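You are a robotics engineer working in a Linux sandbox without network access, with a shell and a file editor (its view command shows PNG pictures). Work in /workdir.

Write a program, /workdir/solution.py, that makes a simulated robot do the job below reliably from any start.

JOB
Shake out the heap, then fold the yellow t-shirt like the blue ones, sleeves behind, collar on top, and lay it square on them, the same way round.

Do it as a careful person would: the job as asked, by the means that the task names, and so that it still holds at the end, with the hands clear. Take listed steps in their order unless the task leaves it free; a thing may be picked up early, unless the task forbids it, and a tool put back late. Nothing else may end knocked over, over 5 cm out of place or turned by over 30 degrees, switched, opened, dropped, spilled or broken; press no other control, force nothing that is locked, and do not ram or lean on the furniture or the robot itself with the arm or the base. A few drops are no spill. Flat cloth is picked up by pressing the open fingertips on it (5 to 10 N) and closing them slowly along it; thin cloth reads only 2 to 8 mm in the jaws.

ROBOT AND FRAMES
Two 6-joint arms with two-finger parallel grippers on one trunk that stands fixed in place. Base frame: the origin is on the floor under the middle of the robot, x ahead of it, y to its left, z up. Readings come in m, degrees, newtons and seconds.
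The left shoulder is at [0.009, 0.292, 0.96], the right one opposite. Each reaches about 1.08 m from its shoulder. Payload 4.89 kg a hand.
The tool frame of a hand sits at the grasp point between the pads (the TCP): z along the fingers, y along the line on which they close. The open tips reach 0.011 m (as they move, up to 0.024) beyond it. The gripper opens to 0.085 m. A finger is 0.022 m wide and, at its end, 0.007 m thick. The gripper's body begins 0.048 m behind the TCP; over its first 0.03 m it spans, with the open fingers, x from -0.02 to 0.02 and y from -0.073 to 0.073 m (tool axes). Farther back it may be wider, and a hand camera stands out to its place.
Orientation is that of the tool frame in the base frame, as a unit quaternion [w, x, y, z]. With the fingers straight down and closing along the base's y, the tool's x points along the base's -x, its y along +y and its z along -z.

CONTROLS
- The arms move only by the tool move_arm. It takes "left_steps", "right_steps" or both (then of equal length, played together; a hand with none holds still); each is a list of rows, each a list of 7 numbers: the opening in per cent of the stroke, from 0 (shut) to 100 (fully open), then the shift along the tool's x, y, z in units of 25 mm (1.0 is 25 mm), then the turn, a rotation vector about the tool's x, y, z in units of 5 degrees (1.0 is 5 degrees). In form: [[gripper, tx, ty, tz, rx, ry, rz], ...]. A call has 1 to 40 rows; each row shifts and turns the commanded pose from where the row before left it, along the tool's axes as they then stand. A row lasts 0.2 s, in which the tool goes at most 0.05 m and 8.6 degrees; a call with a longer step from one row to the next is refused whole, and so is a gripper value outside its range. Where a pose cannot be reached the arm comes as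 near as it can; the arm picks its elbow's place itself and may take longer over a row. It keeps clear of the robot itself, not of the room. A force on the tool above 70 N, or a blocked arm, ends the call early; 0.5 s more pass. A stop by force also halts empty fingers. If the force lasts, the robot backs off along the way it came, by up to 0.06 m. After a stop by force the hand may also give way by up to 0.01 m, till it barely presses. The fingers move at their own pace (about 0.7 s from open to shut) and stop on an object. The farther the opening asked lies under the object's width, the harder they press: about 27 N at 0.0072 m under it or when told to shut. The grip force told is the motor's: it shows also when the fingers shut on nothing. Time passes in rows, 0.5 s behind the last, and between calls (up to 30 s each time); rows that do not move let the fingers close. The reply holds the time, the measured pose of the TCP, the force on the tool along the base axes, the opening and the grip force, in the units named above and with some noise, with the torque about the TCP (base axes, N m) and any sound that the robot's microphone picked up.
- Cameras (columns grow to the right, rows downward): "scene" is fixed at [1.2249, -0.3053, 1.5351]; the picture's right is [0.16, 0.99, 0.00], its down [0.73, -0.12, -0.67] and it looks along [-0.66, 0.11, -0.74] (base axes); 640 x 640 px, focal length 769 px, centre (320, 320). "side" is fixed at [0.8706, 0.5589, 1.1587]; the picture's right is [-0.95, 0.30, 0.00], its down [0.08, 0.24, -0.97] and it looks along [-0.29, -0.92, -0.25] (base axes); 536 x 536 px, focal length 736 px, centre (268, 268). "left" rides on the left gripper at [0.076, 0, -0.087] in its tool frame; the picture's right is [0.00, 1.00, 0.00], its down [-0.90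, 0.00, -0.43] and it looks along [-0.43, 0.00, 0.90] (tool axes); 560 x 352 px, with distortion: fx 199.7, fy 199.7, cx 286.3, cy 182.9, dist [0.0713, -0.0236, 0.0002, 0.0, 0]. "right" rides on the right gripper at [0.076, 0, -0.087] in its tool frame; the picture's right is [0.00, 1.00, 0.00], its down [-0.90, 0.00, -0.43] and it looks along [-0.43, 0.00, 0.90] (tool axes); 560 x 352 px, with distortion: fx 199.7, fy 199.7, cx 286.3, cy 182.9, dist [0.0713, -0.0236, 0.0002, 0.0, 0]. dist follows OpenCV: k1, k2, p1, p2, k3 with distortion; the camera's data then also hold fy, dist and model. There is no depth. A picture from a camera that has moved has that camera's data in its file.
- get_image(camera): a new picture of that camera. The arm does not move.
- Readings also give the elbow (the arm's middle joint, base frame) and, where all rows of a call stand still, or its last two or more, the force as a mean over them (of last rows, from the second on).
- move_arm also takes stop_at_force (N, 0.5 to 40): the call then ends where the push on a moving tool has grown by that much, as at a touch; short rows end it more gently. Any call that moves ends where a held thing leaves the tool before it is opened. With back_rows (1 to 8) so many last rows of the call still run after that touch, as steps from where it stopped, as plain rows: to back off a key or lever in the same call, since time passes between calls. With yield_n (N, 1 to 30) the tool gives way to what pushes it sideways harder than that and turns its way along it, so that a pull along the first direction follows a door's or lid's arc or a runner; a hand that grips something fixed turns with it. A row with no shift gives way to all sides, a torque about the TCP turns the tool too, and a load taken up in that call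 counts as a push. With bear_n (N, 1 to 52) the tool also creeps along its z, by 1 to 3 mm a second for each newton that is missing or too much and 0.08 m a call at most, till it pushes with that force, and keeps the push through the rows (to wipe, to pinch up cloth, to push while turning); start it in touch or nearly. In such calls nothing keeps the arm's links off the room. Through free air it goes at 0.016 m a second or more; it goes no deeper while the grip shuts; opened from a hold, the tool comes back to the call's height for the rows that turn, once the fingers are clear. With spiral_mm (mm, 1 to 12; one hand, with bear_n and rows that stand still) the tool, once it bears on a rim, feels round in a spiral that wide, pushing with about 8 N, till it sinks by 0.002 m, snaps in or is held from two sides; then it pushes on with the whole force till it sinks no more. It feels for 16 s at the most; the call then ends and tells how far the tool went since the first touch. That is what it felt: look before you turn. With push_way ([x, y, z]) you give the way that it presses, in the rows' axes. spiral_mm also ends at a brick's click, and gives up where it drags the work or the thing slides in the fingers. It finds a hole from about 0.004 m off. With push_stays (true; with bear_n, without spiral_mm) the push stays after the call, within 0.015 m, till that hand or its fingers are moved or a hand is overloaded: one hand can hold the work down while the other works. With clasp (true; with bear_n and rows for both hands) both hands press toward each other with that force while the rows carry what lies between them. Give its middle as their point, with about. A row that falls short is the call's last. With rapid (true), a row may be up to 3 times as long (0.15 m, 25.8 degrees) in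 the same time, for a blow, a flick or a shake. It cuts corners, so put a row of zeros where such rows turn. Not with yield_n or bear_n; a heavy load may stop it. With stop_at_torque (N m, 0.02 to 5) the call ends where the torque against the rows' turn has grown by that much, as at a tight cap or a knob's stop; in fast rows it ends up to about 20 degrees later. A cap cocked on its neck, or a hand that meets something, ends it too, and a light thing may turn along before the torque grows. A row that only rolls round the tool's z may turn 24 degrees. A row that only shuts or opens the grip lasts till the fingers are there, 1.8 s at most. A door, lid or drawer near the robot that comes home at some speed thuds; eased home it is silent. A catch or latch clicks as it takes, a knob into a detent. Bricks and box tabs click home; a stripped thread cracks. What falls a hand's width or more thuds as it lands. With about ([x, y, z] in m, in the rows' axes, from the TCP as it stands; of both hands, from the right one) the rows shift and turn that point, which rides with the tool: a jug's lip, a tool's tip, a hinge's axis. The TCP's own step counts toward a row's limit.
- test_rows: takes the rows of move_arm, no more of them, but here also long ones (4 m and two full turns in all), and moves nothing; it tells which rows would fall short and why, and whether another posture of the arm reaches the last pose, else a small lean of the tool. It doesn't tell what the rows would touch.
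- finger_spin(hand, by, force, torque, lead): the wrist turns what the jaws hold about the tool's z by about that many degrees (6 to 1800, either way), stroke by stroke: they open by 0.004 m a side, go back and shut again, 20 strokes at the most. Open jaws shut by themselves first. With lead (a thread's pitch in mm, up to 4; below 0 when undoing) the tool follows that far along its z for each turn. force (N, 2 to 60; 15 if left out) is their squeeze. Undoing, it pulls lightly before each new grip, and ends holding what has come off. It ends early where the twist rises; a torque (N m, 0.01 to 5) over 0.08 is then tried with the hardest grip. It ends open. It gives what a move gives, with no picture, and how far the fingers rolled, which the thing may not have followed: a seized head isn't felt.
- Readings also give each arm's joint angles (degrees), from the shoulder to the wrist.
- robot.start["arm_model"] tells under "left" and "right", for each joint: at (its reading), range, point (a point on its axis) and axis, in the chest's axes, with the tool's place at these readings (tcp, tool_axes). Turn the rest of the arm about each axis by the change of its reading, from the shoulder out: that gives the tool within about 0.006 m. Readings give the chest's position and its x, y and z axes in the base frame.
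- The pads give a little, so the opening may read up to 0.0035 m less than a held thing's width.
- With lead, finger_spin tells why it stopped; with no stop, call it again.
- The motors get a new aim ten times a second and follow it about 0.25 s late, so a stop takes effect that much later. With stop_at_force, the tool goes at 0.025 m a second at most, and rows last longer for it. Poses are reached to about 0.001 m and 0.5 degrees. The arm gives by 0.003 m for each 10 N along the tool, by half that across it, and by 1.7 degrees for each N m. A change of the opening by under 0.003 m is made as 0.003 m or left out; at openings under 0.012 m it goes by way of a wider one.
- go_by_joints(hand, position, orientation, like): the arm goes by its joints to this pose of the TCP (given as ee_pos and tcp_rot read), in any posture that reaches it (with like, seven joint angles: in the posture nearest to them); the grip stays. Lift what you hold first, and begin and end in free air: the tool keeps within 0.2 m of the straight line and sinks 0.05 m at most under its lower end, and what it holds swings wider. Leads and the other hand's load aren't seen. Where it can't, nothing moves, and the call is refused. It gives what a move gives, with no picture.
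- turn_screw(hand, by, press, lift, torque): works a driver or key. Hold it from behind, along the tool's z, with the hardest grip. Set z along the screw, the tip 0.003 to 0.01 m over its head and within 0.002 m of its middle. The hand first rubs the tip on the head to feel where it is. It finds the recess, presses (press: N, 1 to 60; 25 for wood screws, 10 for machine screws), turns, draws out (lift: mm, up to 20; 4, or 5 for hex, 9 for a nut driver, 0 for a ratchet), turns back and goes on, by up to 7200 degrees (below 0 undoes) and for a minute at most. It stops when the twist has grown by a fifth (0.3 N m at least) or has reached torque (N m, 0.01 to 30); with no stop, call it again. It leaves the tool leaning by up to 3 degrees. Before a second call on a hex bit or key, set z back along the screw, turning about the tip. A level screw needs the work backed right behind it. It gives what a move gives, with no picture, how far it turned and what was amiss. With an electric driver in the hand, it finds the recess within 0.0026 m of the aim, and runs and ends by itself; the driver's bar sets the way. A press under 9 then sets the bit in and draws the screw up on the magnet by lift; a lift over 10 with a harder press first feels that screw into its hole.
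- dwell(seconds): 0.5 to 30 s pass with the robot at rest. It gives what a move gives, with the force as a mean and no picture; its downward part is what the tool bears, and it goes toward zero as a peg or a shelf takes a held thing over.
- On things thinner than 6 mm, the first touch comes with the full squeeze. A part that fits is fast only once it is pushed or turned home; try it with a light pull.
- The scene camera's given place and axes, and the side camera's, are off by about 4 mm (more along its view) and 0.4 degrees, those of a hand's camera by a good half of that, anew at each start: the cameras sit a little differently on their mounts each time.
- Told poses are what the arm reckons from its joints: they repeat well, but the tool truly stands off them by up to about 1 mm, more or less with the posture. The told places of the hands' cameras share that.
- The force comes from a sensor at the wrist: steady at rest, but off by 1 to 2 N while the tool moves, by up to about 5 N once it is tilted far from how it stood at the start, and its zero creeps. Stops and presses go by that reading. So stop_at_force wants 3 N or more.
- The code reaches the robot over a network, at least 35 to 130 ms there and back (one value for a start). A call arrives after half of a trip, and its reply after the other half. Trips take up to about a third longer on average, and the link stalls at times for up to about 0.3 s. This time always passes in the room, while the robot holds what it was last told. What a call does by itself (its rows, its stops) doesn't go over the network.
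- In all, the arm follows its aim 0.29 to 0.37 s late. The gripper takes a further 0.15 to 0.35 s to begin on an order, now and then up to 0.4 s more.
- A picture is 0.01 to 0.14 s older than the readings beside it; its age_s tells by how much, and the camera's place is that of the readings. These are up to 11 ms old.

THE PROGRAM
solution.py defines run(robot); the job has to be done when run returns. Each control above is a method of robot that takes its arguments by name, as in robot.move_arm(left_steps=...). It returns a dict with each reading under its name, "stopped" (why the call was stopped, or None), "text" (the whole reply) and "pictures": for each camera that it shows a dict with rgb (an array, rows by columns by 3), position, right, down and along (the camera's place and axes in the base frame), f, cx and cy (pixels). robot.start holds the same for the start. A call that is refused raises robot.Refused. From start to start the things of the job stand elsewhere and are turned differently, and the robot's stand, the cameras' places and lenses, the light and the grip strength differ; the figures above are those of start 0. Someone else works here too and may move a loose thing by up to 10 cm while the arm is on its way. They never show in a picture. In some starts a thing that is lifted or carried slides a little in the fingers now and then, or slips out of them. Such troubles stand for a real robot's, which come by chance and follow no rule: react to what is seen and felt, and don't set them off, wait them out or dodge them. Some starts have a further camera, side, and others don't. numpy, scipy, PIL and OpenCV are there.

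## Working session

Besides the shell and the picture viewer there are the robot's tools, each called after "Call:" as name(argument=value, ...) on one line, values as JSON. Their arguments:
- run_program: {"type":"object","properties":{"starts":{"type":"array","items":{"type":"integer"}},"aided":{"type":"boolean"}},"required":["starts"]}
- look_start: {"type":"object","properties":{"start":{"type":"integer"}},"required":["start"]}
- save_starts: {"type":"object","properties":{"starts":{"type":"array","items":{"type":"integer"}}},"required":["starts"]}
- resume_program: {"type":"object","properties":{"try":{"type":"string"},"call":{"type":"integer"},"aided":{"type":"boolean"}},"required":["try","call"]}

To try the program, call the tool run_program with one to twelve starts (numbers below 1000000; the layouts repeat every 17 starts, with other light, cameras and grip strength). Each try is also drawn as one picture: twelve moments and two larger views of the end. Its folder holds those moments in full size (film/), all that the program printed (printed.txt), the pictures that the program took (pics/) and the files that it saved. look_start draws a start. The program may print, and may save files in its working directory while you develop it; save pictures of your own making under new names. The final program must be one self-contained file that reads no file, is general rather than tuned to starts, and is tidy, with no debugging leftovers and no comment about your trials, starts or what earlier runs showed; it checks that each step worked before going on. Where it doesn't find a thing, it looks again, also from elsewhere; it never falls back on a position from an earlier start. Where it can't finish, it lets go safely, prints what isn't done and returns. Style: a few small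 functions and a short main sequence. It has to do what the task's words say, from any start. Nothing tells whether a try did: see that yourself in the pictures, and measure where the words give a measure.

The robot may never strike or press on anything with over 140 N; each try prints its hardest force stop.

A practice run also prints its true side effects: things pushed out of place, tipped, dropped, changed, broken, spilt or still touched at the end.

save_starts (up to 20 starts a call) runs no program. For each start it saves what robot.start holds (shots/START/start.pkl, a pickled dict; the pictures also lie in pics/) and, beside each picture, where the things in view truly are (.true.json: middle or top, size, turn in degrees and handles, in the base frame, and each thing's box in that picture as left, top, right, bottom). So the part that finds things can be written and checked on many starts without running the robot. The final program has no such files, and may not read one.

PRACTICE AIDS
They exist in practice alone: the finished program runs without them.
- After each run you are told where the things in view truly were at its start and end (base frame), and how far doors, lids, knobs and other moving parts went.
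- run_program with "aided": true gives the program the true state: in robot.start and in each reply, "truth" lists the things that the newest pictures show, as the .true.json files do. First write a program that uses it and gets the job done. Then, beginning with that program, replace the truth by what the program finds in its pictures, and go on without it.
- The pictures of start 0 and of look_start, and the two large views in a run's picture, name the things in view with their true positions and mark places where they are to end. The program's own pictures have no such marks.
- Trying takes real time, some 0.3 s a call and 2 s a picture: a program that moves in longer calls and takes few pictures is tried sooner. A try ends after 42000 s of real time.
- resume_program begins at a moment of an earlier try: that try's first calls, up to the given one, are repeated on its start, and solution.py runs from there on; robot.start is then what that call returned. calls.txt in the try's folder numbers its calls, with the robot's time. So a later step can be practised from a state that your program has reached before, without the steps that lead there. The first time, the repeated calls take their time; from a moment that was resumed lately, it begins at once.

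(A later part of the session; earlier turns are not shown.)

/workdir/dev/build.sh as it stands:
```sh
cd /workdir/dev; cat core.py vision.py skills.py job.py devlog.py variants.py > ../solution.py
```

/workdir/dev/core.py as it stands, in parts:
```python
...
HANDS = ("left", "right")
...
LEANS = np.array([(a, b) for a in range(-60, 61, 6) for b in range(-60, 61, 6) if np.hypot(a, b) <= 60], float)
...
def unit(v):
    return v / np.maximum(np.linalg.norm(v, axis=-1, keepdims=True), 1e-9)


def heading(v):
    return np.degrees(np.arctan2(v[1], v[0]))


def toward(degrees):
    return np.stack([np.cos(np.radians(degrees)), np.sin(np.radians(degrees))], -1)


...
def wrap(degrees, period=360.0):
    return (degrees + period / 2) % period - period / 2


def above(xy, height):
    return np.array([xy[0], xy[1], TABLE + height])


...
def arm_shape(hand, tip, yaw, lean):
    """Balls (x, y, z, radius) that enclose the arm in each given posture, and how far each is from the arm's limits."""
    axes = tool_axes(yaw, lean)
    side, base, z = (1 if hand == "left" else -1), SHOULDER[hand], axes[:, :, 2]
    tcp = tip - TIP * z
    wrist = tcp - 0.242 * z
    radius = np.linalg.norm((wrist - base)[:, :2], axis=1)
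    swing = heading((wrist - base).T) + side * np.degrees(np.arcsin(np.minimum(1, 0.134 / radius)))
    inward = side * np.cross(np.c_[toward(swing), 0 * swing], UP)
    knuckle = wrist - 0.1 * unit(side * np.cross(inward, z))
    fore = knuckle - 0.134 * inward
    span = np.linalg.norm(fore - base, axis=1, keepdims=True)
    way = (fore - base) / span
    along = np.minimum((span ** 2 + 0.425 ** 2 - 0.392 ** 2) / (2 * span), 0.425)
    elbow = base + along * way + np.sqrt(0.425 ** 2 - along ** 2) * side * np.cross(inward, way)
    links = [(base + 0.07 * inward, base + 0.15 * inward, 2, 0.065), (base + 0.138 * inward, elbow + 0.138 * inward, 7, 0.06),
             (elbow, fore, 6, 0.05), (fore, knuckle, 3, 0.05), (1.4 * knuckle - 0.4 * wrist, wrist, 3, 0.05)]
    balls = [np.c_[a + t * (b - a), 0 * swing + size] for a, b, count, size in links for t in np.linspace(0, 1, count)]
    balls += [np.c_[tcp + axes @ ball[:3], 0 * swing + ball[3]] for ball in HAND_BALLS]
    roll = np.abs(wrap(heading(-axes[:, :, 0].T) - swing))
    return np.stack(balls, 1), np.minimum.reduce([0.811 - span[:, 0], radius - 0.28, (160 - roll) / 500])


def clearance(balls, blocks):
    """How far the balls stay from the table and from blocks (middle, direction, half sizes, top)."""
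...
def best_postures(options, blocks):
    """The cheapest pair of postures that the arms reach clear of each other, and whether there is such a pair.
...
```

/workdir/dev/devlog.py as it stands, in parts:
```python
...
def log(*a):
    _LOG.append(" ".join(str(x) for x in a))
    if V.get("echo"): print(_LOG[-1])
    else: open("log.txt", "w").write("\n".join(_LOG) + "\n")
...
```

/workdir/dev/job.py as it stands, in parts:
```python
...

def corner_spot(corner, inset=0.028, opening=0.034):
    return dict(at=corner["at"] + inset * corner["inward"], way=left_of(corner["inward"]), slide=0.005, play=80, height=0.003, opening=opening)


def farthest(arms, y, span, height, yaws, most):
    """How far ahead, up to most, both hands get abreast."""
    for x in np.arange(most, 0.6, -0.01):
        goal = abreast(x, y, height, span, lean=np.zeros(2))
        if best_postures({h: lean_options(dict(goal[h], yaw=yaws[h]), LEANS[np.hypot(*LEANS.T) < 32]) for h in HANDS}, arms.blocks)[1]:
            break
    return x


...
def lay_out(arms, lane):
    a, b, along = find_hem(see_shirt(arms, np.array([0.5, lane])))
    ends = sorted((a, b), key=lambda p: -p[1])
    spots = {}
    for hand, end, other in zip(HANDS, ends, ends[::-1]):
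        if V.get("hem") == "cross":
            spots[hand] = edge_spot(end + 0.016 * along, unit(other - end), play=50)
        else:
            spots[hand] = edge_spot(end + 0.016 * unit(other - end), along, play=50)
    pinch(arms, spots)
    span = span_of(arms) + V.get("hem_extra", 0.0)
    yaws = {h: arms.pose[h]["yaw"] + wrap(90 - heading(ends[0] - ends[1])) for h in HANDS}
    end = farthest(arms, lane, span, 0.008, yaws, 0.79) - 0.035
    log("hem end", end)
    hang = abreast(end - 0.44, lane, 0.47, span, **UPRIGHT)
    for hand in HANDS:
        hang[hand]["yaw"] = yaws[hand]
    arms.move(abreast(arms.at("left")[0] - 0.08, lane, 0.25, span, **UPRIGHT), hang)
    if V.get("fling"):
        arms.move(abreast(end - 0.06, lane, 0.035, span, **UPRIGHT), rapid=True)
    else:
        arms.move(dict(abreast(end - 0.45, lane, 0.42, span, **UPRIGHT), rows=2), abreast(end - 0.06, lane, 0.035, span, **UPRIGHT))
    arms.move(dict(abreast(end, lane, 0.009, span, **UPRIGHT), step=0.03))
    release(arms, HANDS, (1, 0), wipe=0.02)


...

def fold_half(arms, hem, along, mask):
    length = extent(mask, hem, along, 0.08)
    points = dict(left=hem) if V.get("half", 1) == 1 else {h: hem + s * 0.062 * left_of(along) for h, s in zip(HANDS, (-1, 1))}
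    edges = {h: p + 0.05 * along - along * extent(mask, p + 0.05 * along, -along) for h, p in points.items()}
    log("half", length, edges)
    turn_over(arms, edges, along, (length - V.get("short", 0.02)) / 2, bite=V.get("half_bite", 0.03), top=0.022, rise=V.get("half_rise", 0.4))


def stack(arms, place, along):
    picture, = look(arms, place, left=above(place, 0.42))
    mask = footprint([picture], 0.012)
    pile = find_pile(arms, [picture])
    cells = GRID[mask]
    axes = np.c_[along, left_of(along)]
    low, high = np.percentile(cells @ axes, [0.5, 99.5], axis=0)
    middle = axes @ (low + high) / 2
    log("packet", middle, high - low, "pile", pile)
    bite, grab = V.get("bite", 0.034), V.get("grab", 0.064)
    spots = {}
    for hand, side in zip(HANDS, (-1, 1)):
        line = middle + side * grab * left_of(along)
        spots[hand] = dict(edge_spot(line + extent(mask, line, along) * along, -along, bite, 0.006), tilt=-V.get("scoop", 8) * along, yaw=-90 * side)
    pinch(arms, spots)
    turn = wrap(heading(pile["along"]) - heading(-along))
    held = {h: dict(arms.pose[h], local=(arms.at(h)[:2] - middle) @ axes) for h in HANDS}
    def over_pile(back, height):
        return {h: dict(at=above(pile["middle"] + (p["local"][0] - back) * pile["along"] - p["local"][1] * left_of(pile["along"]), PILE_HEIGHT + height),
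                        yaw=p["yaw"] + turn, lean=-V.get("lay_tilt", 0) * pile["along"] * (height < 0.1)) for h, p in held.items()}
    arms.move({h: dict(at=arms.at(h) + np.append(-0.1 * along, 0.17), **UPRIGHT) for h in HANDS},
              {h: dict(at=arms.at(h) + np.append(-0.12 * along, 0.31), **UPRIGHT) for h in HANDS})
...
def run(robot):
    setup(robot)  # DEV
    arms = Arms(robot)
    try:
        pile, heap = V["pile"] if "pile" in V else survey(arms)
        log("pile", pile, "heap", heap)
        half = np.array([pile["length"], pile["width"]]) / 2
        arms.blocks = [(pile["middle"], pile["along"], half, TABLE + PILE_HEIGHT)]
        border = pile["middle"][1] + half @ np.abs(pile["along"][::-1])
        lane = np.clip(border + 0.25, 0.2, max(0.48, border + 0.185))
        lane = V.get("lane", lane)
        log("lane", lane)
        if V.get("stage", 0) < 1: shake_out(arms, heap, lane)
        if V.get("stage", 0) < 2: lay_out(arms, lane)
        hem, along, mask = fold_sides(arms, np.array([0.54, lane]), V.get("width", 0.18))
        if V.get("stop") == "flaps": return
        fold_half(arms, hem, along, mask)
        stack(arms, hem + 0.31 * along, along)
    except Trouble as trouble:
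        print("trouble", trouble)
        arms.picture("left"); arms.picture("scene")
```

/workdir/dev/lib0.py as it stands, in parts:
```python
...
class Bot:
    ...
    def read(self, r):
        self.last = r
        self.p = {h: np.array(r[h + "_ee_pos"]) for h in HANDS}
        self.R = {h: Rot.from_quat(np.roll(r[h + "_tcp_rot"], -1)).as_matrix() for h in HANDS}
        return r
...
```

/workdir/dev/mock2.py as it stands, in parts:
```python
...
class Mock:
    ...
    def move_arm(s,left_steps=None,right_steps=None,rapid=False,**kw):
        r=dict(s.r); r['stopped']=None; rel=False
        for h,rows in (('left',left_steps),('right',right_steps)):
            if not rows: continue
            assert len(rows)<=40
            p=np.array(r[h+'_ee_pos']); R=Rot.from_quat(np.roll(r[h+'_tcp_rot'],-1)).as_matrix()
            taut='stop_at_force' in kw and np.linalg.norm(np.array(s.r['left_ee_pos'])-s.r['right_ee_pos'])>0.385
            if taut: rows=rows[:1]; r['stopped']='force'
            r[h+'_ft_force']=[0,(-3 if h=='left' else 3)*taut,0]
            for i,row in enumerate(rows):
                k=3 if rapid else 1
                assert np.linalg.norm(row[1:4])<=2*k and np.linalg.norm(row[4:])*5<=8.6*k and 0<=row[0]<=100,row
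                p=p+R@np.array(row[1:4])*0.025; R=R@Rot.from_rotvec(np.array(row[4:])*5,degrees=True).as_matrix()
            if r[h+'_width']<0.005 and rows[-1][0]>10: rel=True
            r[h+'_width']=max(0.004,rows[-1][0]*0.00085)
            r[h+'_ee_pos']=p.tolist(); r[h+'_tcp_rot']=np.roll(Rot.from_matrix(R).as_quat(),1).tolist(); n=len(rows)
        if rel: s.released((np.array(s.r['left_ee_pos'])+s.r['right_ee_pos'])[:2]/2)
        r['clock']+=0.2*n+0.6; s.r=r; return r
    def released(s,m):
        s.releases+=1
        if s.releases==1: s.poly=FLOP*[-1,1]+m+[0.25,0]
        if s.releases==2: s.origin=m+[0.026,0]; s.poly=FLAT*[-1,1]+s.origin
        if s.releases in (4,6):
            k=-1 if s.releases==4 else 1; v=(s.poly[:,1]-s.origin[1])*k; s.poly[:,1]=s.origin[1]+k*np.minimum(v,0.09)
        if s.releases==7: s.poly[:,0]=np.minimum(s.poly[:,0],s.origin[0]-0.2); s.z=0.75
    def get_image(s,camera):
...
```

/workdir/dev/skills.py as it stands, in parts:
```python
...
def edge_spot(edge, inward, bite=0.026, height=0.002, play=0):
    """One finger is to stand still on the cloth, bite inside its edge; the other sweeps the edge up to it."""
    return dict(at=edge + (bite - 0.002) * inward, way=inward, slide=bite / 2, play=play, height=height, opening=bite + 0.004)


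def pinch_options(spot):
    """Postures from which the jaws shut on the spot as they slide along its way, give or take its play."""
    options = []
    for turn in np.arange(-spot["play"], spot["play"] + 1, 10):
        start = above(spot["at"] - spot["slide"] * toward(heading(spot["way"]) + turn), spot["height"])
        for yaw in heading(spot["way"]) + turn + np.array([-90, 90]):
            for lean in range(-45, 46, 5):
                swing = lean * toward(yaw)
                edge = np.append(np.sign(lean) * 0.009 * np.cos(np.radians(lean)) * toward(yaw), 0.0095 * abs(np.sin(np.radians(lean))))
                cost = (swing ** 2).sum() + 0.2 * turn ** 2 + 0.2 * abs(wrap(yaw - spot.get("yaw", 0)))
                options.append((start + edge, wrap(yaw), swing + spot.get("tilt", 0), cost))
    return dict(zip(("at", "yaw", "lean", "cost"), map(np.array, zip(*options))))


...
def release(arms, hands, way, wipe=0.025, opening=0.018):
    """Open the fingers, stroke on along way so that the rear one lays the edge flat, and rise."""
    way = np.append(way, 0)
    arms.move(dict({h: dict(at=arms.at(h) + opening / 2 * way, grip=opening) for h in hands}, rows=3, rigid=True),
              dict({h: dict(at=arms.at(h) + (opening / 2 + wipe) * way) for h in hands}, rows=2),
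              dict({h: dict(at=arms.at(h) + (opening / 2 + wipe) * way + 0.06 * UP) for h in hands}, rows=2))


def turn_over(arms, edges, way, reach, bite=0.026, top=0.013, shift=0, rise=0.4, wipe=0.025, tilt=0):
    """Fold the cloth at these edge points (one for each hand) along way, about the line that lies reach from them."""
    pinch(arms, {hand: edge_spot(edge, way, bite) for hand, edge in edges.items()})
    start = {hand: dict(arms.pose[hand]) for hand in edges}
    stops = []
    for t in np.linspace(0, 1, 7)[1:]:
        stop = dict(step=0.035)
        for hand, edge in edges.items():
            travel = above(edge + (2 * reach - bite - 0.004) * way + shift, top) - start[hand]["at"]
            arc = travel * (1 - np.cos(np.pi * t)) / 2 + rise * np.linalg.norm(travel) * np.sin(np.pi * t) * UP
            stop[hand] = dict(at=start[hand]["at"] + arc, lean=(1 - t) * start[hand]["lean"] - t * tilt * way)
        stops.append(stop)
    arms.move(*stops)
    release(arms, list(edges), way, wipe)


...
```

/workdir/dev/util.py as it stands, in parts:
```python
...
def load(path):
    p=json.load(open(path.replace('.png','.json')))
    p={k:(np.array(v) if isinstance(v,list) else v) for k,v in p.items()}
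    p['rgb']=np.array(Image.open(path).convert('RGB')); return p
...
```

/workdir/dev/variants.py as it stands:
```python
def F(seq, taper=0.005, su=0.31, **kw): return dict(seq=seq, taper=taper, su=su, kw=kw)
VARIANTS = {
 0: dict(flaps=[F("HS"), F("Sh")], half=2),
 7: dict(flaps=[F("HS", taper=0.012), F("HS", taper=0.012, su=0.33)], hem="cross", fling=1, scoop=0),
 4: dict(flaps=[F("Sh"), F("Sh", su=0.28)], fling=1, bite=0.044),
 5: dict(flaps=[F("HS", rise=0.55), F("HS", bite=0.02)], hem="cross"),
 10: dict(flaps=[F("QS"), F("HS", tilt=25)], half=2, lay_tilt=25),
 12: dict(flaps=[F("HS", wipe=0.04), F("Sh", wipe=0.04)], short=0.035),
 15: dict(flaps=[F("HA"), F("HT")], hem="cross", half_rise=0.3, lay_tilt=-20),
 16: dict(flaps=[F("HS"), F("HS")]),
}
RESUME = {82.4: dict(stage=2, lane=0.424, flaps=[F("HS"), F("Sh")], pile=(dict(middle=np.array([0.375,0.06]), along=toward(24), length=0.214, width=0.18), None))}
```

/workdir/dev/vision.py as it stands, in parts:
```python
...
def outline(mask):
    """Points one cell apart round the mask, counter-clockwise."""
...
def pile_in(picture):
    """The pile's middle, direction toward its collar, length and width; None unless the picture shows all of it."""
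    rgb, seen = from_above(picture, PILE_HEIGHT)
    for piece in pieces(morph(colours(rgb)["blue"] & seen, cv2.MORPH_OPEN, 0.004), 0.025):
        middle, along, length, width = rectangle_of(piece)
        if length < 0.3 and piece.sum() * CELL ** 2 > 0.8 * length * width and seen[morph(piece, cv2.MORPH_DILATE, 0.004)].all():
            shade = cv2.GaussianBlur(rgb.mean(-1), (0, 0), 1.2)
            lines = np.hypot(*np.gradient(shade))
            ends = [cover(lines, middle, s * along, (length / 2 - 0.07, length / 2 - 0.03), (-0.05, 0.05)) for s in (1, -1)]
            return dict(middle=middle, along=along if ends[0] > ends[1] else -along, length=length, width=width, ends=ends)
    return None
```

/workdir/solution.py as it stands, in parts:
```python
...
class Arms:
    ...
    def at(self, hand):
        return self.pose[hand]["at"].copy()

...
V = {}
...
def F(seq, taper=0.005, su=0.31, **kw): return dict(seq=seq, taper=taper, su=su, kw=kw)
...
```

```bash
cd /workdir/dev; cat > reach.py <<'E'
import numpy as np, json
exec(open('core.py').read()+open('vision.py').read())
for n,ys in ((16,(0.40,0.42,0.44,0.46)),(12,(0.38,0.40,0.42))):
    t=max([t for t in json.load(open(f'../shots/{n}/pics/000_scene.true.json'))['things'] if 'blue' in t['name']],key=lambda t:t['centre'][2])
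    a=toward(t['yaw']+90); blocks=[(np.array(t['centre'][:2])-0.005*a,a,np.array([.108,.091]),0.781)]
    print(n,t['centre'],t['yaw']+90,'border',t['centre'][1]+np.array([.108,.091])@np.abs(a[::-1]))
    for h in (0.009,0.03,0.06):
      for yaw in (-100,-45,0,45,80):
        row=[]
        for y in ys:
            best=None
            for x in np.arange(0.55,0.85,0.01):
                balls,sl=arm_shape('right',np.tile(above((x,y),h),(len(LEANS),1)),np.full(len(LEANS),float(yaw)),LEANS)
                ok=np.minimum(sl,clearance(balls,blocks))>=0
                if ok.any(): best=(round(float(x),2),LEANS[ok][np.hypot(*LEANS[ok].T).argmin()].astype(int).tolist())
            row.append(best)
        print(' h',h,'yaw',yaw,row)
E
python3 reach.py
```

```text
16 [0.56, 0.264, 0.771] 22.0 border 0.38883124285449616
 h 0.009 yaw -100 [(0.75, [24, 36]), (0.72, [30, 30]), (0.69, [30, 30]), (0.67, [24, 36])]
 h 0.009 yaw -45 [(0.75, [24, 36]), (0.72, [30, 30]), (0.63, [36, 18]), (0.64, [30, 30])]
 h 0.009 yaw 0 [(0.74, [12, 48]), (0.71, [24, 30]), (0.68, [18, 36]), (0.61, [36, 18])]
 h 0.009 yaw 45 [(0.7, [18, 24]), (0.67, [18, 24]), (0.65, [12, 30]), (0.62, [12, 30])]
 h 0.009 yaw 80 [(0.7, [18, 24]), (0.67, [18, 24]), (0.65, [24, 24]), (0.62, [24, 24])]
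 h 0.03 yaw -100 [(0.76, [30, 36]), (0.74, [24, 42]), (0.71, [30, 36]), (0.68, [30, 36])]
 h 0.03 yaw -45 [(0.76, [30, 36]), (0.74, [24, 42]), (0.71, [30, 36]), (0.66, [30, 30])]
 h 0.03 yaw 0 [(0.76, [30, 36]), (0.74, [24, 42]), (0.71, [30, 36]), (0.68, [30, 36])]
 h 0.03 yaw 45 [(0.73, [24, 30]), (0.71, [24, 30]), (0.69, [18, 36]), (0.66, [18, 36])]
 h 0.03 yaw 80 [(0.76, [30, 36]), (0.74, [24, 42]), (0.69, [18, 36]), (0.66, [18, 36])]
 h 0.06 yaw -100 [(0.78, [36, 42]), (0.75, [30, 42]), (0.73, [36, 42]), (0.7, [30, 42])]
 h 0.06 yaw -45 [(0.78, [36, 42]), (0.75, [30, 42]), (0.73, [36, 42]), (0.7, [30, 42])]
 h 0.06 yaw 0 [(0.78, [36, 42]), (0.75, [30, 42]), (0.73, [36, 42]), (0.7, [30, 42])]
 h 0.06 yaw 45 [(0.77, [36, 36]), (0.75, [30, 42]), (0.72, [36, 36]), (0.7, [30, 42])]
 h 0.06 yaw 80 [(0.78, [36, 42]), (0.75, [30, 42]), (0.73, [36, 42]), (0.7, [30, 42])]
12 [0.518, 0.242, 0.771] 20.0 border 0.3644502039706899
 h 0.009 yaw -100 [(0.77, [30, 30]), (0.75, [24, 36]), (0.72, [30, 30])]
 h 0.009 yaw -45 [(0.77, [30, 30]), (0.75, [24, 36]), (0.72, [30, 30])]
 h 0.009 yaw 0 [(0.77, [30, 30]), (0.75, [24, 36]), (0.72, [18, 42])]
 h 0.009 yaw 45 [(0.77, [30, 30]), (0.75, [24, 36]), (0.72, [18, 42])]
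 h 0.009 yaw 80 [(0.77, [30, 30]), (0.75, [24, 36]), (0.72, [30, 30])]
 h 0.03 yaw -100 [(0.78, [30, 36]), (0.76, [30, 36]), (0.74, [24, 42])]
 h 0.03 yaw -45 [(0.78, [30, 36]), (0.76, [30, 36]), (0.74, [24, 42])]
 h 0.03 yaw 0 [(0.78, [30, 36]), (0.76, [30, 36]), (0.74, [24, 42])]
 h 0.03 yaw 45 [(0.78, [30, 36]), (0.76, [30, 36]), (0.74, [24, 42])]
 h 0.03 yaw 80 [(0.78, [30, 36]), (0.76, [30, 36]), (0.74, [24, 42])]
 h 0.06 yaw -100 [(0.8, [36, 42]), (0.78, [36, 42]), (0.75, [30, 42])]
 h 0.06 yaw -45 [(0.8, [36, 42]), (0.78, [36, 42]), (0.75, [30, 42])]
 h 0.06 yaw 0 [(0.8, [36, 42]), (0.78, [36, 42]), (0.75, [30, 42])]
 h 0.06 yaw 45 [(0.8, [36, 42]), (0.78, [36, 42]), (0.75, [30, 42])]
 h 0.06 yaw 80 [(0.8, [36, 42]), (0.78, [36, 42]), (0.75, [30, 42])]
```

```bash
cd /workdir/dev; python3 - <<'E'
s=open('job.py').read()
s=s.replace('''            spots[hand] = edge_spot(end + 0.016 * unit(other - end), along, play=50)''','''            spots[hand] = dict(edge_spot(end + 0.015 * unit(other - end), along, play=50), yaw=-90)''')
s=s.replace('LEANS[np.hypot(*LEANS.T) < 32]','LEANS[np.hypot(*LEANS.T) < 44]')
s=s.replace('''    end = farthest(arms, lane, span, 0.008, yaws, 0.79) - 0.035
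''','''    limit = farthest(arms, lane, span, 0.009, yaws, 0.79)
    end = min(0.755, limit - 0.005)
''').replace("release(arms, HANDS, (1, 0), wipe=0.02)","release(arms, HANDS, (1, 0), wipe=min(0.02, limit - end - 0.004))")
s=s.replace('''        border = pile["middle"][1] + half @ np.abs(pile["along"][::-1])
        lane = np.clip(border + 0.25, 0.2, max(0.48, border + 0.185))
''','''        lane = lane_beside(pile)
''')
s=s.replace('''def corner_spot(''','''def lane_beside(pile):
    """The line to the left of the pile on which the spread shirt, sleeves near and hem far, has room."""
    x, y = pile["outline"].T
    least = np.max(y + np.where(x < 0.52, 0.225, 0.172))
    return max(0.2, least, min(0.48, least + 0.03))


def corner_spot(''')
open('job.py','w').write(s)
s=open('vision.py').read()
s=s.replace("length=length, width=width, ends=ends)","length=length, width=width, outline=outline(piece)[::5])")
open('vision.py','w').write(s)
s=open('job.py').read()
s=s.replace('log("pile", pile, "heap", heap)','log("pile", pile["middle"], pile["along"], pile["length"], pile["width"], "heap", heap)').replace('"pile", pile)','"pile", pile["middle"], pile["along"])')
open('job.py','w').write(s)
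s=open('variants.py').read()
s=s.replace("width=0.18), None)","width=0.18, outline=np.zeros((1,2))), None)")
open('variants.py','w').write(s)
s=open('mock2.py').read()
s=s.replace("[0,(-3 if h=='left' else 3)*taut,0]","[0,(-3 if h=='left' else 3)*int(taut),0]").replace(">0.385",">0.36")
open('mock2.py','w').write(s)
E
sh build.sh; python3 mock2.py 16 | cut -c1-170 | sed -e 's/ F\[0, 0, 0\]//g' | grep -vE "^\[[^r]*r l:[^r]*$|pic" | tail -n 48;  for n in 0 7 4 5 10 12 15; do python3 mock2.py $n 2>&1 | cut -c1-200 | grep -E "START|END|trouble|infeas|Error|^lane|hem end|File" | uniq | head -12; done
```

```text
START 16
layout 16 {'echo': True, 'flaps': [{'seq': 'HS', 'taper': 0.005, 'su': 0.31, 'kw': {}}, {'seq': 'HS', 'taper': 0.005, 'su': 0.31, 'kw': {}}]}
[    0s    1.8]  6r l:[0.621, 0.242, 1.221] y0 l[-3, -31] w85.0 r:[0.622, -0.131, 1.207] y-0 l[-2, 10] w85.0 
pile [0.555 0.263] [0.927 0.375] 0.21915176105499268 0.18203489077091217 heap [0.811 0.164]
lane 0.5663356717401635
[    0s    4.2]  9r l:[0.818, 0.256, 0.974] y-0 l[6, -21] w85.0 r:[0.853, 0.061, 0.965] y-0 l[-2, 24] w85.0 
corners ({'at': array([0.737, 0.259]), 'inward': array([ 0.695, -0.719]), 'likeness': np.float64(0.8910432940549664)}, {'at': array([0.912, 0.078]), 'inward': array([-0.7
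[    1s    6.2]  7r l:[0.752, 0.236, 0.882] y-46 l[0, 0] w34.0 r:[0.9, 0.103, 0.885] y5 l[24, 0] w34.0 
[    1s    7.8]  5r l:[0.752, 0.236, 0.743] y-46 l[0, 0] w34.0 r:[0.9, 0.103, 0.746] y5 l[20, 2] w34.0 
[    1s    9.6]  6r l:[0.756, 0.239, 0.743] y-46 l[0, 0] w4.0 r:[0.901, 0.098, 0.746] y5 l[20, 2] w4.0 
[    1s   12.0]  9r l:[0.695, 0.322, 1.051] y-54 l[0, 0] w4.0 r:[0.813, 0.16, 1.054] y-3 l[25, 7] w4.0 
[    1s   14.4]  9r l:[0.6, 0.697, 1.179] y-90 l[0, 0] w4.0 r:[0.6, 0.435, 1.179] y-40 l[30, 36] w4.0 
[    1s   16.0]  5r l:[0.6, 0.747, 1.179] y-90 l[0, 0] w4.0 r:[0.6, 0.386, 1.179] y-40 l[30, 36] w4.0 
[    1s   16.8]  5r l:[0.6, 0.757, 1.179] y-90 l[0, 0] w4.0 F[0, -3, 0] r:[0.6, 0.376, 1.179] y-40 l[30, 36] w4.0 F[0, 3, 0] force
[    1s   19.0]  8r l:[0.6, 0.749, 1.179] y-90 l[0, 0] w4.0 r:[0.6, 0.383, 1.179] y-40 l[30, 36] w4.0 
[    1s   21.0]  7r l:[0.578, 0.749, 0.963] y-90 l[0, 0] w4.0 r:[0.579, 0.383, 0.963] y-40 l[17, 17] w4.0 
[    1s   23.0]  7r l:[0.365, 0.749, 0.764] y-90 l[0, 0] w4.0 r:[0.365, 0.383, 0.764] y-40 l[0, 0] w4.0 
[    1s   25.0]  7r l:[0.365, 0.749, 0.824] y-90 l[0, 0] w45.0 r:[0.365, 0.383, 0.824] y-40 l[0, 0] w45.0 
[    1s   29.2] 18r l:[0.522, 0.566, 1.186] y0 l[-2, 0] w85.0 r:[0.45, -0.35, 1.1] y-0 l[0, 0] w85.0 
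[    1s   33.6] 19r l:[0.605, 0.712, 0.811] y-90 l[0, 0] w30.0 r:[0.608, 0.421, 0.814] y60 l[12, 18] w30.0 
[    1s   35.0]  4r l:[0.605, 0.712, 0.742] y-90 l[0, 0] w30.0 r:[0.608, 0.421, 0.745] y60 l[10, 17] w30.0 
[    1s   36.8]  6r l:[0.592, 0.712, 0.742] y-90 l[0, 0] w4.0 r:[0.596, 0.428, 0.745] y60 l[10, 17] w4.0 
hem end 0.6549999999999999
[    1s   38.8]  7r l:[0.475, 0.708, 1.016] y-90 l[-2, 2] w4.0 r:[0.475, 0.424, 1.016] y60 l[3, 19] w4.0 
[    1s   40.8]  7r l:[0.215, 0.708, 1.209] y-90 l[-18, 18] w4.0 r:[0.215, 0.424, 1.209] y60 l[-18, 24] w4.0 
[    1s   42.8]  7r l:[0.367, 0.708, 0.999] y-90 l[-14, 10] w4.0 r:[0.367, 0.424, 0.999] y60 l[-6, 18] w4.0 
[    1s   44.8]  7r l:[0.595, 0.708, 0.774] y-90 l[0, 0] w4.0 r:[0.595, 0.424, 0.774] y60 l[12, 18] w4.0 
[    1s   46.0]  3r l:[0.655, 0.708, 0.748] y-90 l[0, 0] w4.0 r:[0.655, 0.424, 0.748] y60 l[18, 24] w4.0 
[    1s   48.0]  7r l:[0.665, 0.708, 0.808] y-90 l[0, 0] w18.0 r:[0.665, 0.424, 0.808] y60 l[18, 24] w18.0 
[    1s   52.4] 19r l:[0.562, 0.566, 1.186] y0 l[-2, 0] w85.0 r:[0.45, -0.35, 1.1] y-0 l[0, 0] w85.0 
flap 1 H u 0.02 v 0.16276535997734623 line 0.08499999999999999
[    2s   64.4]  9r l:[0.562, 0.566, 1.186] y0 l[-2, 0] w85.0 r:[0.45, -0.35, 1.1] y-0 l[0, 0] w85.0 
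flap 1 S u 0.31 v 0.20752797062138933 line 0.09
[    2s   78.0] 10r l:[0.562, 0.566, 1.186] y0 l[-2, 0] w85.0 r:[0.45, -0.35, 1.1] y-0 l[0, 0] w85.0 
flap -1 H u 0.02 v 0.16329138290291392 line 0.08499999999999999
[    2s   89.8]  9r l:[0.562, 0.566, 1.186] y0 l[-2, 0] w85.0 r:[0.45, -0.35, 1.1] y-0 l[0, 0] w85.0 
flap -1 S u 0.31 v 0.20649696557440506 line 0.09
[    2s  103.4] 10r l:[0.562, 0.566, 1.186] y0 l[-2, 0] w85.0 r:[0.45, -0.35, 1.1] y-0 l[0, 0] w85.0 
half 0.3639129743925617 {'left': array([0.679, 0.562])}
[    2s  118.6] 12r l:[0.429, 0.563, 1.04] y0 l[-7, 0] w85.0 r:[0.45, -0.35, 1.1] y-0 l[0, 0] w85.0 
[    2s  122.0] 14r l:[0.45, 0.8, 1.1] y0 l[0, 0] w85.0 r:[0.547, 0.25, 1.043] y0 l[-4, 0] w85.0 
packet [0.365 0.561] [0.226 0.182] pile [0.555 0.262] [0.927 0.374]
trouble the cloth lies out of reach
END clock 122 cpu 2.6
START 0
lane 0.2
hem end 0.755
END clock 148 cpu 3.1
START 7
lane 0.2
hem end 0.755
END clock 151 cpu 3.6
START 4
lane 0.33100000000000007
hem end 0.755
END clock 147 cpu 3.3
START 5
lane 0.5034598555736546
   infeasible {'left': array([0.601, 0.638, 0.742]), 'right': array([0.609, 0.371, 0.744])}
   infeasible {'left': array([0.601, 0.648, 0.742]), 'right': array([0.613, 0.362, 0.744])}
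   infeasible {'left': array([0.601, 0.645, 0.742]), 'right': array([0.612, 0.365, 0.744])}
   infeasible {'left': array([0.601, 0.641, 0.742]), 'right': array([0.611, 0.368, 0.744])}
   infeasible {'left': array([0.601, 0.638, 0.742]), 'right': array([0.609, 0.371, 0.744])}
hem end 0.755
   infeasible {'left': array([0.764, 0.637, 0.748]), 'right': array([0.764, 0.37 , 0.748])}
   infeasible {'left': array([0.758, 0.637, 0.748]), 'right': array([0.758, 0.37 , 0.748])}
   infeasible {'left': array([0.761, 0.637, 0.748]), 'right': array([0.761, 0.37 , 0.748])}
   infeasible {'left': array([0.764, 0.637, 0.748]), 'right': array([0.764, 0.37 , 0.748])}
START 10
lane 0.2
hem end 0.755
END clock 148 cpu 3.2
START 12
lane 0.5626892795173523
hem end 0.715
   infeasible {'left': array([0.275, 0.705, 1.209]), 'right': array([0.275, 0.421, 1.209])}
   infeasible {'left': array([0.354, 0.705, 1.136]), 'right': array([0.354, 0.421, 1.136])}
   infeasible {'left': array([0.328, 0.705, 1.16 ]), 'right': array([0.328, 0.421, 1.16 ])}
   infeasible {'left': array([0.301, 0.705, 1.185]), 'right': array([0.301, 0.421, 1.185])}
   infeasible {'left': array([0.275, 0.705, 1.209]), 'right': array([0.275, 0.421, 1.209])}
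   infeasible {'left': array([0.265, 0.705, 1.159]), 'right': array([0.265, 0.421, 1.159])}
   infeasible {'left': array([0.27 , 0.705, 1.184]), 'right': array([0.27 , 0.421, 1.184])}
   infeasible {'left': array([0.265, 0.705, 1.159]), 'right': array([0.265, 0.421, 1.159])}
   infeasible {'left': array([0.298, 0.705, 1.127]), 'right': array([0.298, 0.421, 1.127])}
START 15
lane 0.2
   infeasible {'left': array([ 0.839, -0.127,  0.745]), 'right': array([ 0.869, -0.312,  0.743])}
hem end 0.755
END clock 146 cpu 3.0
```

```bash
cd /workdir/dev; python3 - <<'E'
import pickle
s=pickle.load(open('../shots/0/start.pkl','rb'))
m=s['arm_model']['right']
print(m.keys() if isinstance(m,dict) else m)
for k,v in m.items():
    if isinstance(v,list) and v and isinstance(v[0],dict):
        for j in v: print(j)
    else: print(k,v)
print(s.keys())
E
grep -h "joint" ../runs/004_start0/tests.json | head -c 600
```

```text
dict_keys(['at', 'range', 'point', 'axis', 'slides', 'tcp', 'tool_axes'])
at [-17.15, 5.83, 0.0, 93.81, 99.69, 89.95, -17.08]
range [[-170.0, 170.0], [-95.0, 112.0], [0.0, 0.0], [2.0, 164.0], [-66.0, 273.0], [-170.0, 170.0], [-175.0, 175.0]]
point [[0.06, -0.42, 0.0], [0.1007, -0.2881, 0.0], [0.1007, -0.2881, 0.0], [0.1033, -0.4261, 0.4228], [0.4726, -0.54, 0.3571], [0.5101, -0.4187, 0.3571], [0.6057, -0.4481, 0.2572]]
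axis [[0.0, 0.0, 1.0], [0.2949, 0.9555, 0.0], [0.0, 0.0, 0.0], [0.2949, 0.9555, 0.0], [-0.2949, -0.9555, 0.0], [-0.9555, 0.2949, -0.0009], [0.0011, 0.0006, -1.0]]
slides [False, False, False, False, False, False, False]
tcp [0.6059, -0.448, 0.1152]
tool_axes [[-1.0, 0.0012, -0.0011], [0.0012, 1.0, 0.0006], [0.0011, 0.0006, -1.0]]
dict_keys(['stopped', 'text', 'clock', 'left_ee_pos', 'left_tcp_rot', 'left_ft_force', 'left_torque', 'left_width', 'left_grasp_force', 'left_joint angles', 'left_elbow', 'right_ee_pos', 'right_tcp_rot', 'right_ft_force', 'right_torque', 'right_width', 'right_grasp_force', 'right_joint angles', 'right_elbow', 'chest position', 'chest axes', 'pictures', 'arm_model'])
[["left", [0.2, 0.4, 0.77], [[-1.0, 0.0, 0.0], [0.0, 1.0, 0.0], [0.0, 0.0, -1.0]], {"stopped": null, "text": "left hand would fall short: row 1, 2 (row 1: the arm would meet the robot's body; short by 0.09 m and 0.0 degrees; no clear posture reaches the last pose from here; it does with the tool turned by [0.0, 15.0, 0.0] degrees about the base axes)"}], ["left", [0.2, 0.1, 0.77], [[-1.0, 0.0, 0.0], [0.0, 1.0, 0.0], [0.0, 0.0, -1.0]], {"stopped": null, "text": "every row is in reach"}], ["left", [0.2, 0.25, 0.77], [[-1.0, 0.0, 0.0], [0.0, 1.0, 0.0], [0.0, 0.0, -1.0]], {"stopped": null, "text":
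```

```bash
cd /workdir/dev; python3 - <<'E'
s=open('core.py').read()
s=s.replace('''    knuckle = wrist - 0.1 * unit(side * np.cross(inward, z))
''','''    ahead = unit(side * np.cross(inward, z))
    knuckle = wrist - 0.1 * ahead
''')
s=s.replace('''    roll = np.abs(wrap(heading(-axes[:, :, 0].T) - swing))
''','''    roll = np.degrees(np.arccos(np.clip(-(axes[:, :, 0] * ahead).sum(1), -1, 1)))
''').replace("(160 - roll) / 500","(170 - roll) / 500")
open('core.py','w').write(s)
s=open('skills.py').read()
s=s.replace('''0.2 * abs(wrap(yaw - spot.get("yaw", 0)))''','''(5 * abs(wrap(yaw - spot["yaw"])) if "yaw" in spot else 0.2 * abs(wrap(yaw)))''')
open('skills.py','w').write(s)
s=open('job.py').read()
s=s.replace("yaw=-90 * side)","yaw=90 * side)")
open('job.py','w').write(s)
E
sh build.sh; for n in 16 12 5 1 8 2 9 6; do python3 - <<E
import sys; sys.argv=['x']
from mock2 import *
mod={}; exec(open('/workdir/solution.py').read(),mod); mod['VARIANTS'].setdefault($n,mod['VARIANTS'][16])
import io,contextlib
mod['V']['echo']=True; m=Mock($n,mod); b=io.StringIO()
with contextlib.redirect_stdout(b): mod['run'](m)
L=b.getvalue().split('\n'); open('/tmp/m$n.txt','w').write(b.getvalue())
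print('START',$n,round(m.r['clock'])); print('\n'.join([l[:130] for l in L if any(k in l for k in ('trouble','infeas','lane ','hem end'))][:9]))
E
done
```

```text
START 16 122
lane 0.5663356717401635
hem end 0.715
   infeasible {'left': array([0.724, 0.708, 0.748]), 'right': array([0.724, 0.425, 0.748])}
   infeasible {'left': array([0.721, 0.708, 0.748]), 'right': array([0.721, 0.425, 0.748])}
   infeasible {'left': array([0.724, 0.708, 0.748]), 'right': array([0.724, 0.425, 0.748])}
   infeasible {'left': array([0.725, 0.708, 0.748]), 'right': array([0.725, 0.425, 0.748])}
   infeasible {'left': array([0.724, 0.708, 0.748]), 'right': array([0.724, 0.425, 0.748])}
   infeasible {'left': array([0.725, 0.708, 0.748]), 'right': array([0.725, 0.425, 0.748])}
trouble the cloth lies out of reach
START 12 122
lane 0.5626892795173523
hem end 0.715
   infeasible {'left': array([0.724, 0.705, 0.748]), 'right': array([0.724, 0.421, 0.748])}
   infeasible {'left': array([0.721, 0.705, 0.748]), 'right': array([0.721, 0.421, 0.748])}
   infeasible {'left': array([0.724, 0.705, 0.748]), 'right': array([0.724, 0.421, 0.748])}
trouble the cloth lies out of reach
START 5 150
lane 0.5034598555736546
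   infeasible {'left': array([0.601, 0.638, 0.742]), 'right': array([0.609, 0.371, 0.744])}
   infeasible {'left': array([0.601, 0.648, 0.742]), 'right': array([0.613, 0.362, 0.744])}
   infeasible {'left': array([0.601, 0.645, 0.742]), 'right': array([0.612, 0.365, 0.744])}
   infeasible {'left': array([0.601, 0.641, 0.742]), 'right': array([0.611, 0.368, 0.744])}
   infeasible {'left': array([0.601, 0.638, 0.742]), 'right': array([0.609, 0.371, 0.744])}
hem end 0.755
   infeasible {'left': array([0.764, 0.637, 0.748]), 'right': array([0.764, 0.37 , 0.748])}
   infeasible {'left': array([0.758, 0.637, 0.748]), 'right': array([0.758, 0.37 , 0.748])}
START 1 145
lane 0.497
hem end 0.755
START 8 145
lane 0.46887142958582984
hem end 0.755
   infeasible {'left': array([0.764, 0.609, 0.748]), 'right': array([0.764, 0.328, 0.748])}
   infeasible {'left': array([0.764, 0.609, 0.748]), 'right': array([0.764, 0.328, 0.748])}
START 2 150
lane 0.4267567935584293
hem end 0.755
START 9 151
lane 0.436056927051954
hem end 0.755
   infeasible {'left': array([0.764, 0.582, 0.748]), 'right': array([0.764, 0.29 , 0.748])}
   infeasible {'left': array([0.758, 0.582, 0.748]), 'right': array([0.758, 0.29 , 0.748])}
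   infeasible {'left': array([0.761, 0.582, 0.748]), 'right': array([0.761, 0.29 , 0.748])}
   infeasible {'left': array([0.764, 0.582, 0.748]), 'right': array([0.764, 0.29 , 0.748])}
START 6 144
lane 0.43299262679299166
hem end 0.755
   infeasible {'left': array([0.764, 0.578, 0.748]), 'right': array([0.764, 0.288, 0.748])}
   infeasible {'left': array([0.758, 0.578, 0.748]), 'right': array([0.758, 0.288, 0.748])}
   infeasible {'left': array([0.761, 0.578, 0.748]), 'right': array([0.761, 0.288, 0.748])}
   infeasible {'left': array([0.764, 0.578, 0.748]), 'right': array([0.764, 0.288, 0.748])}
```

```bash
cd /workdir/dev; cat > reach2.py <<'E'
import numpy as np, json, time
exec(open('core.py').read()+open('vision.py').read()+open('skills.py').read())
along=np.array([-1.,0])
for scoop in (8,0):
  for grab in (0.064,0.075):
    print('scoop',scoop,'grab',grab)
    for lane in (0.2,0.33,0.38,0.43,0.47,0.5,0.566):
        out=[]
        for x in np.arange(0.30,0.45,0.02):
            spots={h:dict(edge_spot(np.array([x,lane-side*grab]),-along,0.034,0.006),tilt=-scoop*along,yaw=90*side) for h,side in zip(HANDS,(-1,1))}
            p,ok=best_postures({h:pinch_options(s) for h,s in spots.items()},[])
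            out.append(f"{x:.2f}:"+(f"{p['left']['lean'][1]:.0f}/{p['right']['lean'][1]:.0f}" if ok else '--'))
        print(' ',lane,' '.join(out))
E
python3 reach2.py
```

```text
scoop 8 grab 0.064
  0.2 0.30:10/10 0.32:-0/0 0.34:-0/0 0.36:-0/0 0.38:-0/0 0.40:-0/0 0.42:-0/0 0.44:-0/0
  0.33 0.30:-- 0.32:-45/0 0.34:20/20 0.36:5/5 0.38:-0/0 0.40:-0/0 0.42:-0/0 0.44:-0/0
  0.38 0.30:-40/20 0.32:-30/15 0.34:-25/0 0.36:-5/5 0.38:-0/5 0.40:-5/0 0.42:-5/0 0.44:-5/0
  0.43 0.30:-30/30 0.32:-20/30 0.34:-10/15 0.36:-0/10 0.38:-0/10 0.40:-5/5 0.42:-5/5 0.44:-5/5
  0.47 0.30:-20/40 0.32:-10/35 0.34:-0/25 0.36:-0/20 0.38:-5/10 0.40:-0/10 0.42:-0/10 0.44:-10/0
  0.5 0.30:-30/45 0.32:-5/45 0.34:-0/35 0.36:-0/25 0.38:-0/20 0.40:-10/10 0.42:-5/10 0.44:-0/10
  0.566 0.30:-- 0.32:-- 0.34:10/45 0.36:10/35 0.38:-0/30 0.40:-0/20 0.42:-0/20 0.44:-0/20
scoop 8 grab 0.075
  0.2 0.30:10/5 0.32:5/0 0.34:-0/0 0.36:-0/0 0.38:-0/0 0.40:-0/0 0.42:-0/0 0.44:-0/0
  0.33 0.30:40/45 0.32:-40/0 0.34:-30/0 0.36:10/5 0.38:-0/0 0.40:-0/0 0.42:-0/0 0.44:-0/0
  0.38 0.30:-35/15 0.32:-30/10 0.34:-20/0 0.36:-0/0 0.38:-0/0 0.40:-0/0 0.42:-0/0 0.44:-0/0
  0.43 0.30:-25/30 0.32:-20/25 0.34:-10/15 0.36:-5/5 0.38:-0/5 0.40:-5/0 0.42:-0/0 0.44:-0/0
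  0.47 0.30:-15/40 0.32:-10/35 0.34:-0/25 0.36:-0/15 0.38:-0/10 0.40:-5/5 0.42:-0/5 0.44:-5/0
  0.5 0.30:-10/45 0.32:-0/40 0.34:-0/30 0.36:-0/25 0.38:-0/15 0.40:-0/10 0.42:-5/5 0.44:-0/5
  0.566 0.30:-- 0.32:-- 0.34:-0/45 0.36:-0/35 0.38:-0/30 0.40:-0/20 0.42:-0/15 0.44:-0/20
scoop 0 grab 0.064
  0.2 0.30:0/0 0.32:0/0 0.34:0/0 0.36:0/0 0.38:0/0 0.40:0/0 0.42:0/0 0.44:0/0
  0.33 0.30:-35/0 0.32:10/10 0.34:0/0 0.36:0/0 0.38:0/0 0.40:0/0 0.42:0/0 0.44:0/0
  0.38 0.30:-25/0 0.32:-10/0 0.34:0/5 0.36:-5/0 0.38:-5/0 0.40:-5/0 0.42:-5/0 0.44:-5/0
  0.43 0.30:-15/20 0.32:0/10 0.34:0/10 0.36:-5/5 0.38:-5/5 0.40:-5/5 0.42:0/5 0.44:0/5
  0.47 0.30:-5/30 0.32:0/20 0.34:-5/10 0.36:0/10 0.38:0/10 0.40:-10/0 0.42:-5/5 0.44:-5/5
  0.5 0.30:0/35 0.32:10/25 0.34:0/20 0.36:-10/10 0.38:-5/10 0.40:0/10 0.42:0/10 0.44:0/10
  0.566 0.30:-- 0.32:0/40 0.34:10/30 0.36:0/25 0.38:0/20 0.40:0/20 0.42:0/25 0.44:0/25
scoop 0 grab 0.075
  0.2 0.30:0/0 0.32:0/0 0.34:0/0 0.36:0/0 0.38:0/0 0.40:0/0 0.42:0/0 0.44:0/0
  0.33 0.30:-35/0 0.32:15/10 0.34:0/0 0.36:0/0 0.38:0/0 0.40:0/0 0.42:0/0 0.44:0/0
  0.38 0.30:-20/0 0.32:-10/0 0.34:0/0 0.36:0/0 0.38:0/0 0.40:0/0 0.42:0/0 0.44:0/0
  0.43 0.30:-10/15 0.32:-5/5 0.34:0/5 0.36:-5/0 0.38:0/0 0.40:0/0 0.42:0/0 0.44:0/0
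  0.47 0.30:0/25 0.32:0/15 0.34:0/10 0.36:-5/5 0.38:0/5 0.40:-5/0 0.42:-5/0 0.44:0/0
  0.5 0.30:5/30 0.32:0/25 0.34:0/15 0.36:0/10 0.38:-5/5 0.40:-5/5 0.42:0/5 0.44:0/10
  0.566 0.30:25/45 0.32:0/40 0.34:0/30 0.36:0/25 0.38:0/15 0.40:0/20 0.42:0/20 0.44:0/25
```

```bash
cd /workdir/dev; python3 - <<'E'
s=open('skills.py').read()
s=s.replace("rise=0.4, wipe=0.025, tilt=0):","rise=0.4, wipe=0.025, tilt=0, pull=0):")
s=s.replace('''    start = {hand: dict(arms.pose[hand]) for hand in edges}
    stops = []
''','''    start = {hand: dict(arms.pose[hand], at=arms.at(hand) - pull * np.append(way, -0.15)) for hand in edges}
    stops = [dict({hand: dict(at=start[hand]["at"]) for hand in edges}, step=0.025)] if pull else []
''').replace("(2 * reach - bite - 0.004) * way","(2 * reach - bite - 0.004 - pull) * way")
s=s.replace("grip=opening) for h in hands}, rows=3, rigid=True),","grip=opening) for h in hands}, rows=3),")
open('skills.py','w').write(s)
s=open('job.py').read()
s=s.replace('''rise=V.get("half_rise", 0.4))
''','''rise=V.get("half_rise", 0.4), pull=pull)
    return hem + (0.75 * length - pull) * along
''').replace('''    log("half", length, edges)
''','''    pull = max(0, 0.8 - hem[0])
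    log("half", length, edges, pull)
''').replace('''        fold_half(arms, hem, along, mask)
        stack(arms, hem + 0.31 * along, along)''','''        stack(arms, fold_half(arms, hem, along, mask), along)''')
s=s.replace("np.array([0.54, lane])","np.array([0.56, lane])")
open('job.py','w').write(s)
s=open('mock2.py').read()
s=s.replace("s.origin[0]-0.2); s.z=0.75","s.origin[0]-0.2); s.poly[:,0]+=max(0,0.8-s.origin[0]); s.z=0.75")
open('mock2.py','w').write(s)
E
cat > mockall.py <<'E'
import sys,io,contextlib
from mock2 import *
for n in map(int,sys.argv[1:]):
    mod={}; exec(open('/workdir/solution.py').read(),mod); mod['VARIANTS'].setdefault(n,mod['VARIANTS'].get(16,{}))
    mod['V']['echo']=True; m=Mock(n,mod); b=io.StringIO()
    try:
        with contextlib.redirect_stdout(b): mod['run'](m)
    except Exception:
        import traceback; traceback.print_exc()
    L=b.getvalue().split('\n'); open(f'/tmp/m{n}.txt','w').write(b.getvalue().replace(' F[0, 0, 0]',''))
    inf=[l for l in L if 'infeas' in l]
    print('START',n,round(m.r['clock']),[l[:60] for l in L if any(k in l for k in ('trouble','lane ','hem end'))],len(inf),inf[:1],inf[-1:])
E
sh build.sh; python3 mockall.py 0 7 4 5 10 12 15 16; tail -n 28 /tmp/m16.txt | cut -c1-150
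```

```text
START 0 148 ['lane 0.2', 'hem end 0.755'] 0 [] []
START 7 152 ['lane 0.2', 'hem end 0.755'] 0 [] []
START 4 148 ['lane 0.33100000000000007', 'hem end 0.755'] 0 [] []
START 5 150 ['lane 0.5034598555736546', 'hem end 0.755'] 7 ["   infeasible {'left': array([0.601, 0.638, 0.742]), 'right': array([0.609, 0.371, 0.744])}"] ["   infeasible {'left': array([0.784, 0.637, 0.748]), 'right': array([0.784, 0.37 , 0.748])}"]
START 10 148 ['lane 0.2', 'hem end 0.755'] 0 [] []
START 12 146 ['lane 0.5626892795173523', 'hem end 0.715'] 0 [] []
START 15 146 ['lane 0.2', 'hem end 0.755'] 2 ["   infeasible {'left': array([ 0.839, -0.127,  0.745]), 'right': array([ 0.869, -0.312,  0.743])}"] ["   infeasible {'left': array([ 0.839, -0.127,  0.745]), 'right': array([ 0.869, -0.312,  0.743])}"]
START 16 148 ['lane 0.5663356717401635', 'hem end 0.715'] 6 ["   infeasible {'left': array([0.724, 0.708, 0.748]), 'right': array([0.724, 0.425, 0.748])}"] ["   infeasible {'left': array([0.725, 0.708, 0.748]), 'right': array([0.725, 0.425, 0.748])}"]
half 0.40596345920650584 {'left': array([0.741, 0.56 ])} 0.06129681584566504
[    2s  105.8] 12r l:[0.728, 0.56, 0.811] y90 l[0, 0] w34.0 
[    2s  107.2]  4r l:[0.728, 0.56, 0.742] y90 l[0, 0] w34.0 
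[    2s  109.0]  6r l:[0.713, 0.56, 0.742] y90 l[0, 0] w4.0 
[    2s  111.6] 10r l:[0.639, 0.56, 0.879] y90 l[0, 0] w4.0 
[    2s  114.0]  9r l:[0.45, 0.561, 0.761] y90 l[0, 0] w4.0 
[    2s  116.0]  7r l:[0.416, 0.561, 0.821] y90 l[0, 0] w18.0 
[    2s  119.0] 12r l:[0.557, 0.56, 1.04] y0 l[-7, 0] w85.0 r:[0.45, -0.35, 1.1] y-0 l[0, 0] w85.0 
   pic left
[    2s  122.4] 14r l:[0.45, 0.8, 1.1] y0 l[0, 0] w85.0 r:[0.593, 0.23, 1.042] y-30 l[-3, 3] w85.0 
   pic right
packet [0.488 0.559] [0.224 0.182] pile [0.555 0.262] [0.927 0.375]
[    2s  126.2] 16r l:[0.384, 0.623, 0.815] y-90 l[8, 0] w38.0 r:[0.384, 0.503, 0.82] y90 l[8, 35] w38.0 
[    2s  127.6]  4r l:[0.384, 0.623, 0.746] y-90 l[8, 0] w38.0 r:[0.384, 0.503, 0.751] y90 l[8, 35] w38.0 
[    2s  129.4]  6r l:[0.401, 0.623, 0.746] y-90 l[8, 0] w4.0 r:[0.401, 0.503, 0.751] y90 l[8, 35] w4.0 
[    3s  131.8]  9r l:[0.521, 0.623, 1.056] y-90 l[0, 0] w4.0 r:[0.521, 0.502, 1.061] y90 l[18, 36] w4.0 
   pic left
[    3s  134.0]  8r l:[0.412, 0.273, 1.051] y-68 l[0, 0] w4.0 r:[0.457, 0.161, 1.051] y112 l[0, 0] w4.0 
   pic scene
[    3s  136.0]  7r l:[0.487, 0.303, 0.913] y-68 l[0, 0] w4.0 r:[0.531, 0.191, 0.913] y112 l[0, 0] w4.0 
[    3s  138.0]  7r l:[0.609, 0.352, 0.793] y-68 l[0, 0] w4.0 r:[0.654, 0.24, 0.793] y112 l[0, 0] w4.0 
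   pic scene
[    3s  140.0]  7r l:[0.649, 0.369, 0.853] y-68 l[0, 0] w26.0 r:[0.694, 0.257, 0.853] y112 l[0, 12] w26.0 
[    3s  144.4] 19r l:[0.45, 0.8, 1.1] y0 l[0, 0] w85.0 r:[0.595, 0.231, 0.983] y-30 l[-3, 4] w85.0 
   pic right
[    3s  147.8] 14r l:[0.619, 0.465, 0.87] y-0 l[-7, -56] w85.0 r:[0.45, -0.35, 1.1] y-0 l[0, 0] w85.0 
   pic left
   pic scene
```

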